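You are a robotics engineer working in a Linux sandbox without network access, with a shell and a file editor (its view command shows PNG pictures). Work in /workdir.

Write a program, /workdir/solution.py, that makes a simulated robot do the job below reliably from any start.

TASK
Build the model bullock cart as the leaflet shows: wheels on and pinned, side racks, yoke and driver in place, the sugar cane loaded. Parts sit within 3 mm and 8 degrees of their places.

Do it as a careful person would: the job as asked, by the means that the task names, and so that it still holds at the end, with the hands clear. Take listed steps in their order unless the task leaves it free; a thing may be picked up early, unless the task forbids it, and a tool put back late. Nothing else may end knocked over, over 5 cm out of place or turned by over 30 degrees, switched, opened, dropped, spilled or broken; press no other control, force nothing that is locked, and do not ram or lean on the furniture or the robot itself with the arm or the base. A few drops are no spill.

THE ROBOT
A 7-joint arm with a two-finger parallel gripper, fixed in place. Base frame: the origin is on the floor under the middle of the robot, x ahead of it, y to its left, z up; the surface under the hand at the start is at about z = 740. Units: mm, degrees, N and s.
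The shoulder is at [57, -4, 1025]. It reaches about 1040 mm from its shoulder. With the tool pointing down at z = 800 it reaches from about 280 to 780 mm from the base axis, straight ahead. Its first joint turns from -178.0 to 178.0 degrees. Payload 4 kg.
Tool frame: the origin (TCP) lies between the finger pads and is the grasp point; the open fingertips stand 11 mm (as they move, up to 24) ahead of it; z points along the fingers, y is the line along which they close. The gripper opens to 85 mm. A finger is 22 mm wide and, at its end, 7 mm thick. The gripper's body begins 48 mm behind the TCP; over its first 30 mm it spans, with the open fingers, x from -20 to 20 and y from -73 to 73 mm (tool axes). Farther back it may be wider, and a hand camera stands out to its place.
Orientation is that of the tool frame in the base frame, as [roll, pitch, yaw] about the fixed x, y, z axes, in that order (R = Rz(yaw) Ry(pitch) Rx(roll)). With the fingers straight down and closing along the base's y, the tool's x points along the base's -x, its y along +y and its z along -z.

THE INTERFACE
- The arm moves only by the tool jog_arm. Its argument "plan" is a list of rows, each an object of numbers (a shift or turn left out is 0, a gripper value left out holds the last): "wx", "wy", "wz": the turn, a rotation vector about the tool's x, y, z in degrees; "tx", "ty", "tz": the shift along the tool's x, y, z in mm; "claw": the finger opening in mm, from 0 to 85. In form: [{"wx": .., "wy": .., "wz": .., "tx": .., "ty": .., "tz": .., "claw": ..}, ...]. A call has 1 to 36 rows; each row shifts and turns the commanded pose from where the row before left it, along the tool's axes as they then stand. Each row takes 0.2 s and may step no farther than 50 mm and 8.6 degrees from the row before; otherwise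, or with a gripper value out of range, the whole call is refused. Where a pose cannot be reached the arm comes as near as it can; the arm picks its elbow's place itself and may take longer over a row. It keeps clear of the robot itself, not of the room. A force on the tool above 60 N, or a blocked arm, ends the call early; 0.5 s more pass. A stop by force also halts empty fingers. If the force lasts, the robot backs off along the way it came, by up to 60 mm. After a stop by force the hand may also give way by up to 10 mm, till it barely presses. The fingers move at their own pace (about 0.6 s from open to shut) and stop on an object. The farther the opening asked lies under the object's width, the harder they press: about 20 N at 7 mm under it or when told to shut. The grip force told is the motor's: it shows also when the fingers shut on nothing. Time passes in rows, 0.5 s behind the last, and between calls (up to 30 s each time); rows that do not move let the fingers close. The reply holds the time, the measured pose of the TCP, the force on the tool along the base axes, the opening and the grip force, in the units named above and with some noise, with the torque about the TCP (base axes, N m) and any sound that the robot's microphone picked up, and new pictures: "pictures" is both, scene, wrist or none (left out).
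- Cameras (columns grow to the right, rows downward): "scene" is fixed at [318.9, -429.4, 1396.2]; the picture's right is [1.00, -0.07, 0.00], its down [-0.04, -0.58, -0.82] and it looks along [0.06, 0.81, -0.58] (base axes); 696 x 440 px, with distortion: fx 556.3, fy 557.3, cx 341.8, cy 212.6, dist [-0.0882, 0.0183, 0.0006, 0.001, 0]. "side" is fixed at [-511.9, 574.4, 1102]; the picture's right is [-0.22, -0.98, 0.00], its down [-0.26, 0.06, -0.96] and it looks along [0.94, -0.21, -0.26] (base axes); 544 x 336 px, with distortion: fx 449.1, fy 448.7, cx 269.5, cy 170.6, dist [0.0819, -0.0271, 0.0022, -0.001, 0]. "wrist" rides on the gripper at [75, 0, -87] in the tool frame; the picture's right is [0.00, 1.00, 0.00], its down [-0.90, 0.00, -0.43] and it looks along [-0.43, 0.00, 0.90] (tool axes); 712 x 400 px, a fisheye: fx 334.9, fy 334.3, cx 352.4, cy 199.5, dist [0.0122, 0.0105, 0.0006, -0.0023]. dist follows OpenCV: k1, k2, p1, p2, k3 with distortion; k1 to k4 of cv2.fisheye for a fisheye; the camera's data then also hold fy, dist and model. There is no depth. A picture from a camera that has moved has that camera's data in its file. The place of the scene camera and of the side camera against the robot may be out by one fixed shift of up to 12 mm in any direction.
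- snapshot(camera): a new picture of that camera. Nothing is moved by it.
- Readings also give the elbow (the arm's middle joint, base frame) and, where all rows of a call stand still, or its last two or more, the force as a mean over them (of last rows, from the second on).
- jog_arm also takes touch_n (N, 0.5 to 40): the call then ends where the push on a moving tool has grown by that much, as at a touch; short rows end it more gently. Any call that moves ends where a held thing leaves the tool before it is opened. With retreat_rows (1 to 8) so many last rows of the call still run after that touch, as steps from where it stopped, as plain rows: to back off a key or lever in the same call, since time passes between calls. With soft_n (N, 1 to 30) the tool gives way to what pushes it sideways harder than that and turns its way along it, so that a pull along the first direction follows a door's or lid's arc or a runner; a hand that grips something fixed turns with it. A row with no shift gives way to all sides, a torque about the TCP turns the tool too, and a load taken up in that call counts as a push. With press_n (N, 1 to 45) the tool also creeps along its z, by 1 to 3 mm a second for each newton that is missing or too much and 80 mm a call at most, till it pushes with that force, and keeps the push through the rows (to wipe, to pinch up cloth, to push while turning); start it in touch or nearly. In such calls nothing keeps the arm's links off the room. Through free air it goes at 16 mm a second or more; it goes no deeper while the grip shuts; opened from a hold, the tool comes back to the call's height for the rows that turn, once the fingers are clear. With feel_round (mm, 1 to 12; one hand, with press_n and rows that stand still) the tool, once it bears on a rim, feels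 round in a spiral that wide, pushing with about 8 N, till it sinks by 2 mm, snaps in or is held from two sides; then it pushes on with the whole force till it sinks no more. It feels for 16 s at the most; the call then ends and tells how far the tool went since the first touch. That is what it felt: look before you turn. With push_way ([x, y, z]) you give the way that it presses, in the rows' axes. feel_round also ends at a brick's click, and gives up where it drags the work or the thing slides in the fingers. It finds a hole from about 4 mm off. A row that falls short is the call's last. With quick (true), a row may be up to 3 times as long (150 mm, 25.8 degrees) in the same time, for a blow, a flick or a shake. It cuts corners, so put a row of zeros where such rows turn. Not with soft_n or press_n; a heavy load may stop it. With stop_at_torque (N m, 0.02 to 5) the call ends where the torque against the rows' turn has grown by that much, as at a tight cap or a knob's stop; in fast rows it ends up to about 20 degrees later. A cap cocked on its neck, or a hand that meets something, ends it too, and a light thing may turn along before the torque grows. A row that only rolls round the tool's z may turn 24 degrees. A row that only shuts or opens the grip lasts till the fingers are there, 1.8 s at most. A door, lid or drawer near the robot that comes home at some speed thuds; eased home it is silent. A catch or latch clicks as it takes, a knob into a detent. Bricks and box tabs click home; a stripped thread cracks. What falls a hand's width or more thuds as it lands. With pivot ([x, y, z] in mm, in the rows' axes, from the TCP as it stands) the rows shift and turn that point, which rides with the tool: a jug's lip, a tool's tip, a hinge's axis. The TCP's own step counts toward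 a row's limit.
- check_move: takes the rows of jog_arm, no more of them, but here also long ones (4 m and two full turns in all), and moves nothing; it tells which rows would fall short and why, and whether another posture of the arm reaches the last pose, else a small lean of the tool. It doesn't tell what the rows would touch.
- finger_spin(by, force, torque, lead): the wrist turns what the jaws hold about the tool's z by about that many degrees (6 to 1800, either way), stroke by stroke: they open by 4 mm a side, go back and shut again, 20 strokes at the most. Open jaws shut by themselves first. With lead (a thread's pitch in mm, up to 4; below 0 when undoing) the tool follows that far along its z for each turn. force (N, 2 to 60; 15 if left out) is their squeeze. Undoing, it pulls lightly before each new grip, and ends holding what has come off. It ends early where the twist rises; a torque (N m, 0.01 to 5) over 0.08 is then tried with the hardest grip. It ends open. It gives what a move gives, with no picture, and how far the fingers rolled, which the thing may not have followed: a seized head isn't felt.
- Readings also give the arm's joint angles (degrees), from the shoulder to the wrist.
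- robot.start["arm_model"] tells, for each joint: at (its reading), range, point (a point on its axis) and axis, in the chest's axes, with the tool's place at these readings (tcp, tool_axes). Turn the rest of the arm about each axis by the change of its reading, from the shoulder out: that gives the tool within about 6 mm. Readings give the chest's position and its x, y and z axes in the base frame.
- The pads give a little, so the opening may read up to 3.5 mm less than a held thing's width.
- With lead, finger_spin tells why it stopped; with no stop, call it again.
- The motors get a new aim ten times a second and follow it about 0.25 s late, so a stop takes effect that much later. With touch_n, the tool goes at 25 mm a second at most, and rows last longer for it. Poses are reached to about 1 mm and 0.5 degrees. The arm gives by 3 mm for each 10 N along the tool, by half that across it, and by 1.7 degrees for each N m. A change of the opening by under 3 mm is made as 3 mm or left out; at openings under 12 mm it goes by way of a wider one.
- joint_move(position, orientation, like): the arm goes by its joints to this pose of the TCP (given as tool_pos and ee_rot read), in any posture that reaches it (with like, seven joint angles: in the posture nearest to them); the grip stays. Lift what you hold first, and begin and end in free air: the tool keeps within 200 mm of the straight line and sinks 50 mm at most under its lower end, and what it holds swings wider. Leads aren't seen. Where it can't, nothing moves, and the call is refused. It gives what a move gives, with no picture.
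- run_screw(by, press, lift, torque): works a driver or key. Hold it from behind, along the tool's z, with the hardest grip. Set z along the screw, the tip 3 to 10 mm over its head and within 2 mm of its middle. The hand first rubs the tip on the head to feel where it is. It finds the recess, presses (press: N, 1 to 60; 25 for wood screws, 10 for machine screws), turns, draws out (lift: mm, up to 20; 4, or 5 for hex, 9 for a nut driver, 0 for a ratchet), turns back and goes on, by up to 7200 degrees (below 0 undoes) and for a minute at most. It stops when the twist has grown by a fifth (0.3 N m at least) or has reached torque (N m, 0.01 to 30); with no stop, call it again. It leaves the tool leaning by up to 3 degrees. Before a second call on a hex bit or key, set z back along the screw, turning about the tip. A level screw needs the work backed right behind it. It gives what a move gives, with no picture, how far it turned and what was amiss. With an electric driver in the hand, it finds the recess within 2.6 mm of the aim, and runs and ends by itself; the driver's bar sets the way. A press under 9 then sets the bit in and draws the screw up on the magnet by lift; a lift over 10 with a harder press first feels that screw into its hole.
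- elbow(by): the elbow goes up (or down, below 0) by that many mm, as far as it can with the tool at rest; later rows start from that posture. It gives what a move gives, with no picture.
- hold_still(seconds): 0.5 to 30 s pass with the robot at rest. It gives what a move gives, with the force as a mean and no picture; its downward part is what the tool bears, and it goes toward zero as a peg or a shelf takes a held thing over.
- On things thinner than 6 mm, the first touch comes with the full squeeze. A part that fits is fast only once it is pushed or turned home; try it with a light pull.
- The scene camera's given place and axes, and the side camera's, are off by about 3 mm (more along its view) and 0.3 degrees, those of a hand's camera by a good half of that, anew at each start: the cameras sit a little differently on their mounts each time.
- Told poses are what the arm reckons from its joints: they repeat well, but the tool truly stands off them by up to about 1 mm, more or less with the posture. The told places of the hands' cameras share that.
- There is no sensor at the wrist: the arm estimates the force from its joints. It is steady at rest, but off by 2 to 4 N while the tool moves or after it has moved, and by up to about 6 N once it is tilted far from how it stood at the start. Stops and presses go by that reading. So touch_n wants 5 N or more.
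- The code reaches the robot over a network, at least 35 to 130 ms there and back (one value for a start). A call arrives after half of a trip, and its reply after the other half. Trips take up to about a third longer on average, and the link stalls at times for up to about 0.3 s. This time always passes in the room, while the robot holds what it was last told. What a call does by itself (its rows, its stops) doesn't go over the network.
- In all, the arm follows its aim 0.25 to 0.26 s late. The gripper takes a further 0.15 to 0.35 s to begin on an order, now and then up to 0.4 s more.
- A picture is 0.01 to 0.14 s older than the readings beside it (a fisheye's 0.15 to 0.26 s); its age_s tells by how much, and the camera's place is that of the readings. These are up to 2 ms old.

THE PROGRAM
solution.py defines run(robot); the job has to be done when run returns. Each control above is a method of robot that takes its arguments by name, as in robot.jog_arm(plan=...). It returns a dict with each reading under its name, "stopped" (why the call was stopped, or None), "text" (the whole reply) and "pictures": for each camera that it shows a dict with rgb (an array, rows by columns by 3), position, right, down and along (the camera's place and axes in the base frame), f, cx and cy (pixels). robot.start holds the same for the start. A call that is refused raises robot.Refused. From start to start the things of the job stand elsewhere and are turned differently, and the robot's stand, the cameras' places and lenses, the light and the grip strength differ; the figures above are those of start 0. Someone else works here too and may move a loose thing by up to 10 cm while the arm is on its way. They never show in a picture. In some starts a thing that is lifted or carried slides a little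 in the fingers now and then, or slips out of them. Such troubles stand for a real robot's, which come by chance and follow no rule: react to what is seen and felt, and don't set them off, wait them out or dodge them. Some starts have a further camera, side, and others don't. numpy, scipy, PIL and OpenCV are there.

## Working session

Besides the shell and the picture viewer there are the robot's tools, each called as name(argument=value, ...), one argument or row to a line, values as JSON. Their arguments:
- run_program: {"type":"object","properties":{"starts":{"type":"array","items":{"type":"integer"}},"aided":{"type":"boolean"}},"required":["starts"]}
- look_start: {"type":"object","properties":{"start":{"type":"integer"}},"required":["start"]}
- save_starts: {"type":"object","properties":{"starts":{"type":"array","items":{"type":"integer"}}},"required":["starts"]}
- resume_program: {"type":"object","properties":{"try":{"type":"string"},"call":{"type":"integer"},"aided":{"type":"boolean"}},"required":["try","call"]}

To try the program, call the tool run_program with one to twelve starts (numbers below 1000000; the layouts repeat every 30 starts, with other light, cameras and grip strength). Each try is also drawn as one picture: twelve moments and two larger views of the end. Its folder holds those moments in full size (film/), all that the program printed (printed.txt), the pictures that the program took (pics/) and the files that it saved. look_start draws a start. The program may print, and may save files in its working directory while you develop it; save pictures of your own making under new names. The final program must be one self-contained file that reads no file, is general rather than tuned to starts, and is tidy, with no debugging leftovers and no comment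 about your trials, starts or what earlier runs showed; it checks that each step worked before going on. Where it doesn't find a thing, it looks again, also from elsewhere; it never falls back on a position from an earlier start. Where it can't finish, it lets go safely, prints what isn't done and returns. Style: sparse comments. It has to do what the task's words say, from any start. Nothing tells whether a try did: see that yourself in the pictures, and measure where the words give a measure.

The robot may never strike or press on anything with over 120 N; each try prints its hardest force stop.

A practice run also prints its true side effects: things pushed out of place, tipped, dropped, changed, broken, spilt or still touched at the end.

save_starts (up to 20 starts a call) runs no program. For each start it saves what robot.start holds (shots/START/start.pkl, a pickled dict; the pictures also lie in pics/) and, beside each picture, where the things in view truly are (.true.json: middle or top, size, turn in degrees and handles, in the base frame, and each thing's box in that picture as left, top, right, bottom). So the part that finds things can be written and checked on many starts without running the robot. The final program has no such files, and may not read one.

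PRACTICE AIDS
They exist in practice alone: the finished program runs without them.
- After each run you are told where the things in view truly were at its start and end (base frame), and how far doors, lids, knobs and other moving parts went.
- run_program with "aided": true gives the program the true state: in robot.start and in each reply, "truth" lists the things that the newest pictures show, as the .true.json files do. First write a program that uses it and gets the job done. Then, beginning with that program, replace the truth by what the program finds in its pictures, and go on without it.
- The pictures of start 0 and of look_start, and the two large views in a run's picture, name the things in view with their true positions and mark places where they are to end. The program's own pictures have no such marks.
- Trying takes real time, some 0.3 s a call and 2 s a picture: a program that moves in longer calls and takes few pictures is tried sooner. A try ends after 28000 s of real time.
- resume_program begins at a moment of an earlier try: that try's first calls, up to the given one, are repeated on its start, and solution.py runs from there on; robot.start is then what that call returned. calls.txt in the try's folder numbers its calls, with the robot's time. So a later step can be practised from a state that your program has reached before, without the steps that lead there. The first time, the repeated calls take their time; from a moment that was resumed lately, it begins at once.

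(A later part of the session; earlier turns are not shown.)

```bash
cd /workdir; wc -l src/*; cat src/f_task.py
```

```text
  193 src/a_geometry.py
  287 src/b_models.py
  339 src/c_vision.py
  209 src/d_world.py
  342 src/e_plan.py
  601 src/f_task.py
 1971 total
# ---------------------------------------------------------------- the job

PECKS = [np.zeros(2)] + [radius * np.array([np.cos(t), np.sin(t)]) for radius, count in ((0.8, 6), (1.5, 11), (2.3, 15))
                         for t in np.arange(count) * 2 * np.pi / count]
TOLERANCE, PEG_TOLERANCE, TILT_TOLERANCE = 2.5, 4.0, 7.0
WHEEL_LIFT = 14.0


class Builder:
    def __init__(self, robot):
        self.robot, self.arm, self.world, self.camera = robot, Arm(robot), World(), Camera()
        self.held = self.hold = self.width = self.seeming = self.marks = self.shades = None
        self.heading, self.tries_in_grip, self.facing_forward, self.used_spots = 0, 0, False, []

    # ------------------------------------------------------------ moving and looking

    def loads(self):
        return [(hand(round(self.arm.opening)), UPRIGHT)] + ([(self.held.shape, self.hold)] if self.held else [])

    def roomy(self, tool):
        return strain(tool) < np.inf and load_gap(tool, self.loads(), self.world.besides(self.held)) > 8

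    def check_hold(self):
        if self.held and self.arm.opening < self.width - 5:
            part, self.held = self.held, None
            self.world.bodies.remove(part)
            raise Trouble(f"the {part.kind} slipped out of the fingers")

    def go(self, goal):
        arm = self.arm
        rolls = self.held and self.held.kind == "wheel" and abs(self.hold[1, 2]) > 0.9
        stopped = arm.follow(plan_route(arm.pose, arm.roll, goal, self.loads(), self.world.besides(self.held), rolls))
        self.check_hold()
        if not stopped and arm.off(goal) > 3:
            arm.settle(goal, 2)
        if stopped or arm.off(goal) > 8:
            raise Trouble(stopped or "the arm fell short")

    def look(self):
        picture = self.arm.jog([{}, {}], pictures="wrist")["pictures"]["wrist"]
        self.check_hold()
        if self.held:
            self.held.pose = self.arm.pose @ self.hold
        view = View(self.camera, picture, self.arm.pose, self.arm.opening)
        dbg_view(self, view)
        return view

    def look_from(self, tools):
        """A picture from the first of these poses that has room, in a list."""
        for tool in tools:
            if self.roomy(tool):
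                self.go(tool)
                return [self.look()]
        return []

    def in_sight(self, thing, tool):
        """The share of a thing that nothing hides from the camera at this tool pose."""
        eye = (tool @ self.camera.mount)[:3, 3]
        to = carry(thing.pose, thing.shape.dots[:60, :3]) - eye
        placed = [(b.shape.solids, b.pose) for b in self.world.besides(thing, self.held)]
        depth, _ = cast(placed + [(fingers(round(self.arm.opening)), tool)], eye, unit(to))
        return np.mean(depth > norm(to, axis=1) - 2)

    def look_around(self, thing, tool):
        """Two pictures of a thing from behind a tool pose, one of them from the side."""
        side = 1 if (self.arm.pose[:3, 3] - tool[:3, 3]) @ tool[:3, 1] > 0 else -1
        views = []
        for asides in ((60 * side, -60 * side, 35 * side, -35 * side), (0,)):
            tools = [moved(tool @ shift(0, aside, -back), inward(tool) * pull + Z * up)
                     for up, pull in ((0, 0), (0, 30), (35, 30), (35, 70), (80, 110))
                     for back in (80, 105, 60) for aside in asides]
            views += self.look_from(t for t in tools if self.in_sight(thing, t) > 0.5) or self.look_from(tools)
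        if not views:
            raise Trouble("there is no room to look from")
        return views

    def vantage(self, thing, unlike=None):
        """The tool pose at a thing from behind which it shows best."""
        def worth(tool):
            back = tool @ shift(z=-90)
            if unlike is not None and turned(tool, unlike) < 60:
                return 0
            return self.roomy(back) and (2 + self.in_sight(thing, back) - angle(tool[:3, 2], -Z) / 150
                                         - abs(polar(tool)[5] - self.arm.roll) / 900)

        return max((pointing(thing.at, *way) for way in product((45, 30, 15, 0), range(-135, 136, 45))), key=worth)

    def survey(self, heading, radius=525, twist=90, asides=(-40, -20, 0, 20, 40)):
        views = []
        for aside in sorted(asides, reverse=bool(polar(self.arm.pose)[0] > heading)):
            views += self.look_from(unpolar([heading + aside, radius - pull, height, 0, 0, twist]) @ turn(Y, 18)
                                    for pull in (0, 60) for height in ((970, 1080) if self.held else (1080,)))
        if not views:
            raise Trouble("there is no room to look from")
        return views

    def prepare(self):
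        scene = self.robot.start["pictures"]["scene"]
        eye, sight = np.array(scene["position"]), np.array(scene["along"])
        self.heading = bearing(eye + sight * (TABLE - eye[2]) / sight[2] - SHOULDER)
        self.arm.claw(OPEN)
        try:
            self.arm.unfold(unpolar([self.heading - 40, 450, 1100, 0, 0, 90]))
        except self.robot.Refused:
            self.arm.line(moved(self.arm.pose, Z * max(1080 - self.arm.pose[2, 3], 0)))
        views = self.survey(self.heading)
        calibrate(self.camera, views)
        self.world.discover(views)
        self.search(set(STOCK))

    def search(self, kinds):
        """Surveys the table from ever new places while one of these things is missing."""
        for radius, twist, aside in ((490, -90, 0), (580, 90, 10), (420, 90, -10), (560, -90, -10)):
            if not kinds & set(self.world.missing()):
                return
            if self.world.all("cart"):
                self.heading = bearing(self.world.cart.at - SHOULDER)
            views = self.survey(self.heading + aside, radius, twist)
            self.world.review(views)
            self.world.discover(views)

    def examine(self, part, tool):
        """Finds a thing from behind a tool pose, or else from another side."""
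        for again in (False, True):
            views = self.look_around(part, self.vantage(part, tool) if again else tool)
            self.world.review(views, part)
            if self.world.locate(part, views):
                return views
        self.world.forget(part)
        self.world.discover(views)
        raise Trouble(f"the {part.kind} isn't where it was")

    # ------------------------------------------------------------ taking a part

    def take(self, part, seat):
        """Picks a part up in a grip from which it can go to the seat, whose pose is in the base frame."""
        pick = plan_mount(part, seat, self.world.besides(part))
        for _ in range(3):
            if not pick:
                raise Trouble(f"no grip suits the {part.kind}")
            planned, before = pick, part.pose
            part.tried.append(pick.tool)
            views = self.examine(part, pick.tool)
            others = self.world.besides(part)
            pick = plan_pick(part, pick.grip, others, like=pick.tool)
            if not pick and alike(before, part.pose, 3, 6):
                tool = part.pose @ inv(before) @ planned.tool
                pick = clearance(hand(planned.opening), tool, others) > -1 and planned._replace(tool=tool)
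            pick = pick or plan_mount(part, seat, others)
            if pick and alike(planned.tool, pick.tool, 25, 25):
                break
        else:
            raise Trouble(f"the {part.kind} doesn't stay in one place")
        dbg_pick(part, pick)
        self.reach(pick)
        view = self.look()
        before = part.pose
        for v in views + [view]:
            v.explain(others)
        fit = self.world.fit(part.kind, part.pose, views + [view], others)
        dbg_fit("preclose", Body(part.kind, fit.pose), fit, views + [view])
        if self.world.gone([part], [view]) or not sound(part.kind, fit) or norm((fit.pose - before)[:3, 3]) > 3.5:
            raise Trouble(f"the {part.kind} isn't between the fingers")
        part.pose = fit.pose
        self.close(part, pick.grip)
        self.withdraw()
        self.track(self.look())

    def reach(self, pick):
        arm = self.arm
        arm.claw(pick.opening)
        self.go(pick.tool @ shift(z=-30))
        arm.settle(pick.tool @ shift(z=-30), 0.6)
        if arm.line(pick.tool, 3, touch_n=8):
            dbg("  reach touched %.1f short" % arm.off(pick.tool))
            if arm.off(pick.tool) > 3:
                raise Trouble("the fingers met something")
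            arm.line(arm.pose @ shift(z=-1.5))
        else:
            arm.settle(pick.tool, 0.6)

    def close(self, part, grip):
        """Shuts the fingers, which centre the part and square it to themselves."""
        arm = self.arm
        arm.claw(0)
        dbg("  closed", arm.opening)
        if abs(arm.opening - grip.width) > 4:
            raise Trouble(f"the fingers didn't close on the {part.kind}")
        meant, seen = inv(grip.pose), inv(arm.pose) @ part.pose
        if part.kind in ROUND:
            seen = frame(seen[:3, 3], seen[:3, 2] * np.sign(seen[:3, 2] @ meant[:3, 2]), meant[:3, 0])
        else:
            seen = min(seen @ np.array(TURNS[part.kind]), key=lambda pose: turned(meant, pose))
        step = np.r_[(seen - meant)[:3, 3], rotvec(seen @ inv(meant))]
        dbg("  off grip", step)
        self.held, self.hold, self.width = part, nudge(meant, step * (1, 0, 1, 0, 1, 0)), arm.opening
        part.seat, part.doubted, part.tried, self.tries_in_grip = None, False, [], 0
        view = self.look()
        seen = Body(part.kind, part.pose)
        refine(seen, [view], self.world.besides(part), [1, 1, 1, 1.5, 1.5, 1.5], (5, 3, 2, 2))
        self.seeming, self.marks = inv(view.tool) @ seen.pose, view.visible_dots(seen, self.world.besides(part))
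        self.shades = view.shades(seen.pose, self.marks)
        dbg("  seeming", view.n, np.r_[(self.seeming - self.hold)[:3, 3], rotvec(self.seeming @ inv(self.hold))])

    def withdraw(self):
        """Draws the held part off the axle if it is on one, and lifts it."""
        arm, part = self.arm, self.held
        part.pose = arm.pose @ self.hold
        for seat in SEATS[:2] if part.kind == "wheel" else ():
            offset, _ = self.world.error(part, seat)
            left = seat.entry + offset @ seat.way
            if norm(offset[1:]) < 8 and 0 < left < seat.entry + 10:
                arm.line(moved(arm.pose, -seat.on(self.world.cart.pose).way * (left + 6)), 3)
        for tool in plan_lift(arm.pose, self.loads(), self.world.besides(part)):
            arm.line(tool, 5)
        self.check_hold()

    def track(self, view):
        """Notices whether the held part has slid or swung, by comparing with how it seemed when it was gripped."""
        part, others, tool = self.held, self.world.besides(self.held), view.tool
        pads = tool @ shift(z=fingertip(self.width) - 10)
        down = unit(-Z + tool[:3, 1] * tool[2, 1])
        axes = frame(pads[:3, 3], down, np.cross(tool[:3, 1], down))
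        view.explain(others)
        anchor = inv(axes) @ tool @ self.seeming
        lever = carry(anchor, part.shape.dots[:, :3])[:, 0].mean()
        swings = (0, -8 * np.sign(lever), -20 * np.sign(lever)) if abs(lever) > 7 else (0,)
        fits = []
        for slid, swung in product((0, 2, 5, 8, 12), swings):
            body = Body(part.kind, axes @ motion([0, 0, slid, 0, swung, 0]) @ anchor)
            spread = [0.1, 0.1, 3 if slid else 0.1, 0.2, 5 if swung else 0.2, 0.2]
            outline = refine(body, [view], others, spread, (4, 3, 2, 2), axes)
            seen, suit, _ = view.weigh(part.shape, body.pose[None], 1200)[:, 0]
            likeness = view.shades(body.pose, self.marks) @ self.shades
            fits.append((outline + suit / (seen + 0.02) + likeness / 2 - 0.07 * (bool(slid) + bool(swung)), body.pose))
        score, pose = max(fits, key=lambda f: f[0])
        change = inv(tool) @ pose @ inv(self.seeming)
        dbg_track(self, view, fits, pose)
        if score > 1.05 and norm(carry(change @ self.hold - self.hold, part.shape.corners), axis=1).max() > 1.5:
            self.hold, self.seeming = change @ self.hold, change @ self.seeming
            part.pose = tool @ self.hold
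            dbg("  SLID")

    # ------------------------------------------------------------ putting a part down

    def home(self, seat, put):
        return moved(seat.pose @ put.turn @ inv(self.hold), -seat.way * put.drop)

    def poised(self, seat, put, gap):
        return moved(self.home(seat, put), -seat.way * (seat.entry - put.drop + gap))

    def plan_put(self, seat):
        put = plan_put(seat, self.hold, round(self.width), self.world.besides(self.held))
        if not put or blockers(seat, self.world.besides(self.held)):
            raise Blocked(f"the way for the {seat.kind} isn't free")
        return put

    def line_up(self, seat, base):
        """Brings the held part to just before a seat on the base body, looking at both as it comes."""
        for _ in range(4):
            put, before = self.plan_put(seat.on(base.pose)), base.pose
            ready = self.poised(seat.on(base.pose), put, 6)
            vantage = self.vantage(Body(seat.kind, seat.on(base.pose).pose)) @ shift(z=-45)
            views = self.look_from(moved(tool, Z * up + inward(tool) * pull)
                                   for tool in ((vantage, ready) if angle(ready[:3, 2], -Z) > 25 else (ready, vantage))
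                                   for pull in (0, 20, 50, 90) for up in (60, 85, 40, 120))
            if not views:
                raise Trouble("there is no room to look from")
            self.track(views[0])
            self.world.review(views, base, self.held)
            if not self.world.locate(base, views):
                raise Trouble(f"the {base.kind} isn't where it was")
            if not alike(base.pose, before, 10, 5):
                continue
            put, before = self.plan_put(seat.on(base.pose)), base.pose
            self.go(self.poised(seat.on(base.pose), put, 6))
            views.append(self.look())
            self.track(views[1])
            if self.world.gone([base], views[1:]):
                self.world.locate(base, views[1:])
            elif self.world.locate(base, views) and norm((base.pose - before)[:3, 3]) < 5:
                dbg_put(self, seat, put)
                return put
            self.arm.line(moved(self.arm.pose, Z * 30))
        raise Trouble(f"the {base.kind} doesn't stay in one place")

    def drop_in(self, seat, put):
        """Lowers the held part into its hole, trying round about where it meets the rim."""
        arm = self.arm
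        for peck in PECKS:
            aside = np.r_[peck, 0]
            arm.settle(moved(self.poised(seat, put, 3), aside), 0.3)
            home = moved(self.home(seat, put), aside)
            touched = arm.line(moved(home, -Z * (0 if put.drop else 1.5)), 1.2, touch_n=seat.push)
            self.check_hold()
            left = arm.pose[2, 3] - home[2, 3]
            dbg("  peck", peck, "left %.1f" % left, (arm.pose - home)[:2, 3], bool(touched))
            if left < max(2.5, 0.45 * (seat.entry - put.drop)):
                arm.line(moved(arm.pose, Z * (0.8 if touched else 0)))
                if seat.kind == "cane":  # no hole guides it
                    arm.settle(moved(home, Z * (arm.pose - home)[2, 3]))
                return
            arm.line(moved(arm.pose, Z * (seat.entry - put.drop + 3 - left)), 4)
        raise Blocked(f"the {seat.kind} doesn't go in")

    def axle_height(self, seat, put):
        """Touches the held wheel down on the table; returns the tool's height at which its bore meets the axle."""
        arm = self.arm
        for _ in range(3):
            ready = self.poised(seat, put, 6)
            arm.line(ready, 4)
            touched = arm.line(moved(ready, -Z * (WHEEL_LIFT + 6)), 1.2, touch_n=6)
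            self.check_hold()
            height = arm.pose[2, 3] + WHEEL_LIFT
            dbg("  touch-down %.1f" % (height - ready[2, 3]), bool(touched))
            arm.line(moved(ready, Z * (height - ready[2, 3] if touched else 0)), 4)
            if touched:
                return height
            self.track(self.look())
        return self.poised(seat, put, 6)[2, 3]

    def push_wheel(self, seat, distance):
        """Moves the held wheel along the axle; returns how far the light cart gave way."""
        arm, cart = self.arm, self.world.cart
        before, start = seat.on(cart.pose), arm.pose
        way = unit(before.way * (1, 1, 0))
        arm.line(moved(start, way * distance), 2 if distance > 10 else 1.2, touch_n=seat.push)
        if not self.world.locate(cart, [self.look()]):
            arm.line(start, 3)
            raise Trouble("the cart isn't where it was")
        gained = (arm.pose - start - seat.on(cart.pose).pose + before.pose)[:3, 3] @ way
        dbg("  push %.1f gained %.1f" % (distance, gained), (seat.on(cart.pose).pose - before.pose)[:3, 3])
        return distance - gained

    def slide_on(self, seat, put):
        arm, cart = self.arm, self.world.cart
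        for aside, up in ((0, 0), (1.3, 0), (-1.3, 0), (0, -1), (0, 1)):
            placed = seat.on(cart.pose)
            height = self.axle_height(placed, put)
            ready = moved(self.poised(placed, put, 2), cart.pose[:3, 1] * aside)
            arm.settle(moved(ready, Z * (height + up - ready[2, 3])), 0.3)
            lost = self.push_wheel(seat, 7)
            if lost < 1.7:
                left = seat.entry - 5 + lost
                for _ in range(4):
                    distance = min(left + 0.5, 21)
                    gave = self.push_wheel(seat, distance)
                    left, lost = left - distance + gave, lost + gave
                    if left < 1.3 or lost > 14:
                        break
                return
            arm.line(moved(arm.pose, -placed.way * (13 - lost)), 3)
            self.track(self.look())
        raise Blocked("the wheel doesn't go onto the axle")

    def open_and_leave(self, opening):
        arm = self.arm
        arm.claw(opening)
        arm.line(arm.pose @ shift(z=-35), 7)
        for _ in range(3):
            if clearance(hand(OPEN), arm.pose, self.world.bodies) < 10:
                arm.line(moved(arm.pose, Z * 25))
        arm.claw(OPEN)

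    def let_go(self, opening):
        part, self.held = self.held, None
        part.pose = self.arm.pose @ self.hold
        self.open_and_leave(opening)
        return part

    def mount(self, seat):
        cart = self.world.cart
        self.tries_in_grip += 1
        put = self.line_up(seat, cart)
        if seat.kind == "wheel":
            self.slide_on(seat, put)
        else:
            self.drop_in(seat.on(cart.pose), put)
        part = self.let_go(put.opening)
        part.pose = seat.on(cart.pose).pose
        self.verify(part, seat)

    def verify(self, part, seat):
        part.seat = None
        self.world.locate(self.world.cart, self.examine(part, self.vantage(part)))
        if not self.seated(part, seat):
            raise Trouble(f"the {part.kind} doesn't sit right")
        part.seat = seat

    def seated(self, part, seat):
        offset, tilt = self.world.error(part, seat)
        dbg("  seated?", part.kind, offset, "%.1f" % tilt)
        depth = offset @ seat.way
        aside = norm(offset - depth * seat.way)
        play = TOLERANCE if seat.kind == "cane" else PEG_TOLERANCE
        return -TOLERANCE < depth < 2 * TOLERANCE and aside < play and tilt < TILT_TOLERANCE

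    def set_aside(self, part):
        """Sets a part down on a board, to have it out of the way or to take it in another grip."""
        others = self.world.besides(part)
        holds = [(0, self.hold, round(self.width))] if self.held else holds_on(part, others)
        seats = [s.on(self.world.cart.pose) for s in self.open_seats() if s.kind == part.kind]
        spot = plan_regrip(part.kind, holds, seats, others, self.used_spots)
        if not spot:
            part.tried.clear()
            raise Trouble(f"the {part.kind} can't be set aside")
        dbg("ASIDE", part.kind, spot.seat.pose[2, :3], spot.seat.pose[:3, 3])
        if not self.held:
            self.take(part, spot.seat.on(spot.board.pose))
        self.used_spots.append(spot.part.pose)
        put = self.line_up(spot.seat, spot.board)
        home = self.home(spot.seat.on(spot.board.pose), put)
        if self.arm.line(moved(home, -Z * (0 if put.drop else 8)), 1.2, touch_n=spot.seat.push):
            self.arm.line(moved(self.arm.pose, Z * 1))
        self.check_hold()
        self.let_go(put.opening)

    def draw_cart(self, seats):
        """Draws the cart by its deck to a place where these seats can be served."""
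        def meets(body, by):
            gaps = [clearance(cart.shape, moved(cart.pose, by * share + 5 * Z), [body]) for share in (0, 0.5, 1)]
            return min(gaps[1:]) < min(gaps[0] - 0.5, 2)

        arm, world, cart = self.arm, self.world, self.world.cart
        self.examine(cart, self.vantage(Body("cart", moved(cart.pose, Z * 78))))
        others = [b for b in world.besides(cart) if not b.seat]
        pick, options = plan_grip(cart, GRIPS["cart"], others), []
        for distance, heading in product((25, 45, 80) if pick else (), range(0, 360, 30)):
            by = turn(Z, heading)[:3, 0] * distance
            met = [b for b in others if meets(b, by)]
            if strain(moved(pick.tool, by)) < np.inf and all(b.shape.rests for b in met):
                options.append((serving_cost(seats, moved(cart.pose, by), others) + distance + 100 * len(met), by, met))
        cost, by, met = min(options, key=lambda option: option[0], default=(np.inf, None, None))
        if cost == np.inf:
            raise Trouble("the cart stands where it can't be built on")
        if met:
            return self.set_aside(met[0])
        dbg("DRAW", by)
        self.reach(pick)
        arm.claw(0)
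        arm.line(moved(arm.pose, by), 5, touch_n=15)
        world.put(cart, moved(cart.pose, (arm.pose - pick.tool)[:3, 3] * (1, 1, 0)))
        return self.open_and_leave(OPEN)

    # ------------------------------------------------------------ the driver's facing

    def gaze_error(self, doll):
        """By how much the doll has to be turned to look ahead."""
        ahead, marks = bearing(-self.world.cart.pose[:3, 1]), []
        head = doll.at + Z * 18.5
        for asides in ((45, -45), (130, -130), (85, -85, 180)):
            for aside in asides:
                views = self.look_from(
                    shift(*head) @ turn(Z, ahead + aside * scale) @ turn(Y, lean) @ turn(X, 180) @ shift(25, 0, -back)
                    for scale in (1, 1.3) for lean in (15, 5, -10) for back in (35, 50, 70))
                for view in views:
                    seen = Body(doll.kind, doll.pose)
                    refine(seen, views, self.world.besides(doll), [1, 1, 0.3, 0.3, 0.3, 0.1], (4, 2, 2))
                    marks.append(eye_marks(seen, view))
            facing, plain = gaze(marks) if marks else (0, 0)
            dbg("  gaze", wrap(ahead - facing), "%.2f" % plain)
            if plain > (0.2 if len(marks) < 3 else 0.1):
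                return wrap(ahead - facing)
        raise Trouble("the driver's face can't be made out")

    def face_forward(self):
        arm, doll = self.arm, self.world.all("driver")[0]
        seat, grip = doll.seat, GRIPS["driver"][0]
        for _ in range(4):
            by = self.gaze_error(doll)
            if abs(by) < 3.5:
                self.facing_forward = True
                return
            self.verify(doll, seat)
            self.reach(Pick(0, pointing(doll.at + Z * grip.pose[2, 3], 0, -by / 2), grip, grip.width + 10))
            arm.claw(0)
            count = int(abs(by) / 8) + 1
            arm.follow([nudge(arm.pose, [0, 0, 0, 0, 0, by * (k + 1) / count]) for k in range(count)])
            self.open_and_leave(grip.width + 10)
        raise Trouble("the driver doesn't face forward")

    # ------------------------------------------------------------ the steps

    def open_seats(self):
        return [seat for seat in SEATS if not any(b.seat is seat for b in self.world.bodies)]

    def fill(self, seats):
        """Does the next thing needed to get a part into one of these seats, which take the same kind."""
        world, kind = self.world, seats[0].kind
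        self.search({"cart", kind})
        parts = [b for b in world.all(kind) if not b.seat]
        if not parts or not world.all("cart"):
            raise Trouble(f"no {kind} can be found")
        options, in_the_way = [], []
        for part, seat in product([self.held] if self.held else parts, seats):
            placed, others = seat.on(world.cart.pose), world.besides(part)
            if not self.held and not part.doubted and norm(world.error(part, seat)[0]) < 6:
                part.doubted = True
                return self.verify(part, seat)
            in_the_way += blockers(placed, others)
            plan = not blockers(placed, others) and (
                plan_put(placed, self.hold, round(self.width), others) if self.held
                else plan_mount(part, placed, others))
            options += [(plan.cost, part, seat)] if plan else []
        if self.held and (not options or self.tries_in_grip > 1):
            return self.set_aside(self.held)
        if not options and serving_cost(seats, world.cart.pose, world.bodies) == np.inf:
            return self.draw_cart(seats)
        if not options:
            part = (in_the_way or parts)[0]
            self.examine(part, self.vantage(part))
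            part.doubted, doubted = True, part.doubted
            return self.set_aside(part) if doubted else None
        _, part, seat = min(options, key=lambda option: option[0])
        if not self.held:
            self.take(part, seat.on(world.cart.pose))
        return self.mount(seat)

    def inspect(self):
        """Looks the finished model over; a part that doesn't show plainly in its place gets a closer look."""
        world = self.world
        middle = carry(world.cart.pose, np.array([[0, -60, 120.0]]))[0]
        views = [v for twist in (90, -90) for v in self.look_from(
            pointing(middle, lean, twist) @ shift(z=-back) for lean in (0, 15) for back in (70, 110))]
        if not views or not world.locate(world.cart, views):
            raise Trouble("the cart isn't where it was")
        for part in [b for b in world.bodies if b.seat]:
            for view in views:
                view.explain(world.besides(part))
            fit = world.fit(part.kind, part.pose, views, world.besides(part))
            dbg_fit("final", Body(part.kind, fit.pose), fit, views)
            if not (sound(part.kind, fit) and self.seated(Body(part.kind, fit.pose), part.seat)):
                self.verify(part, part.seat)

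    def advance(self):
        """Does the next step; true once all is done."""
        seats = self.open_seats()
        if self.held and self.held.kind != seats[0].kind:
            self.set_aside(self.held)
        elif seats and seats[0].kind != "cane":
            self.facing_forward &= seats[0].kind != "driver"
            self.fill([s for s in seats if s.kind == seats[0].kind])
        elif not self.facing_forward:
            self.face_forward()
        elif seats:
            self.fill(seats)
        else:
            self.inspect()
            return True
        return False

    def get_clear(self):
        if self.held:
            self.withdraw()
        elif self.arm.opening < OPEN - 5:
            self.open_and_leave(self.arm.opening + 8)

    def recover(self):
        self.get_clear()
        views = self.survey(polar(self.arm.pose)[0], np.clip(polar(self.arm.pose)[1], 420, 560), asides=(-15, 0, 15))
        self.world.review(views, self.held)
        self.world.discover(views)

    def build(self):
        """Works through the steps; returns what stopped it, if anything did."""
        step, troubles = self.prepare, []
        for _ in range(70):
            try:
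                if step():
                    return None
                step = self.advance
            except (Trouble, self.robot.Refused) as trouble:
                print("Trying again:", trouble)
                troubles.append(str(trouble))
                if troubles[-5:] == [str(trouble)] * 5 or len(troubles) > 24:
                    break
                step = self.recover if self.world.all("cart") else self.prepare
                step = self.get_clear if isinstance(trouble, Blocked) else step
        return troubles[-1] if troubles else "too many steps"

    def finish(self):
        """Lays down what is still held, and lifts the hand clear."""
        with suppress(Trouble, self.robot.Refused):
            if self.held:
                self.set_aside(self.held)
        with suppress(Trouble, self.robot.Refused):
            if self.held:
                self.arm.line(moved(self.arm.pose, Z * (TABLE - self.arm.pose[2, 3])), 5, touch_n=6)
                self.let_go(self.width + 12)
            self.get_clear()
            self.go(unpolar([polar(self.arm.pose)[0], 420, 1080, 0, 0, np.clip(self.arm.roll, -90, 90)]))


def run(robot):
    builder = Builder(robot)
    trouble = builder.build()
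    builder.finish()
    if trouble:
        print(f"Not done ({trouble}); still to fit:", ", ".join(s.kind for s in builder.open_seats()) or "nothing")
    else:
        print("The cart is built.")
```

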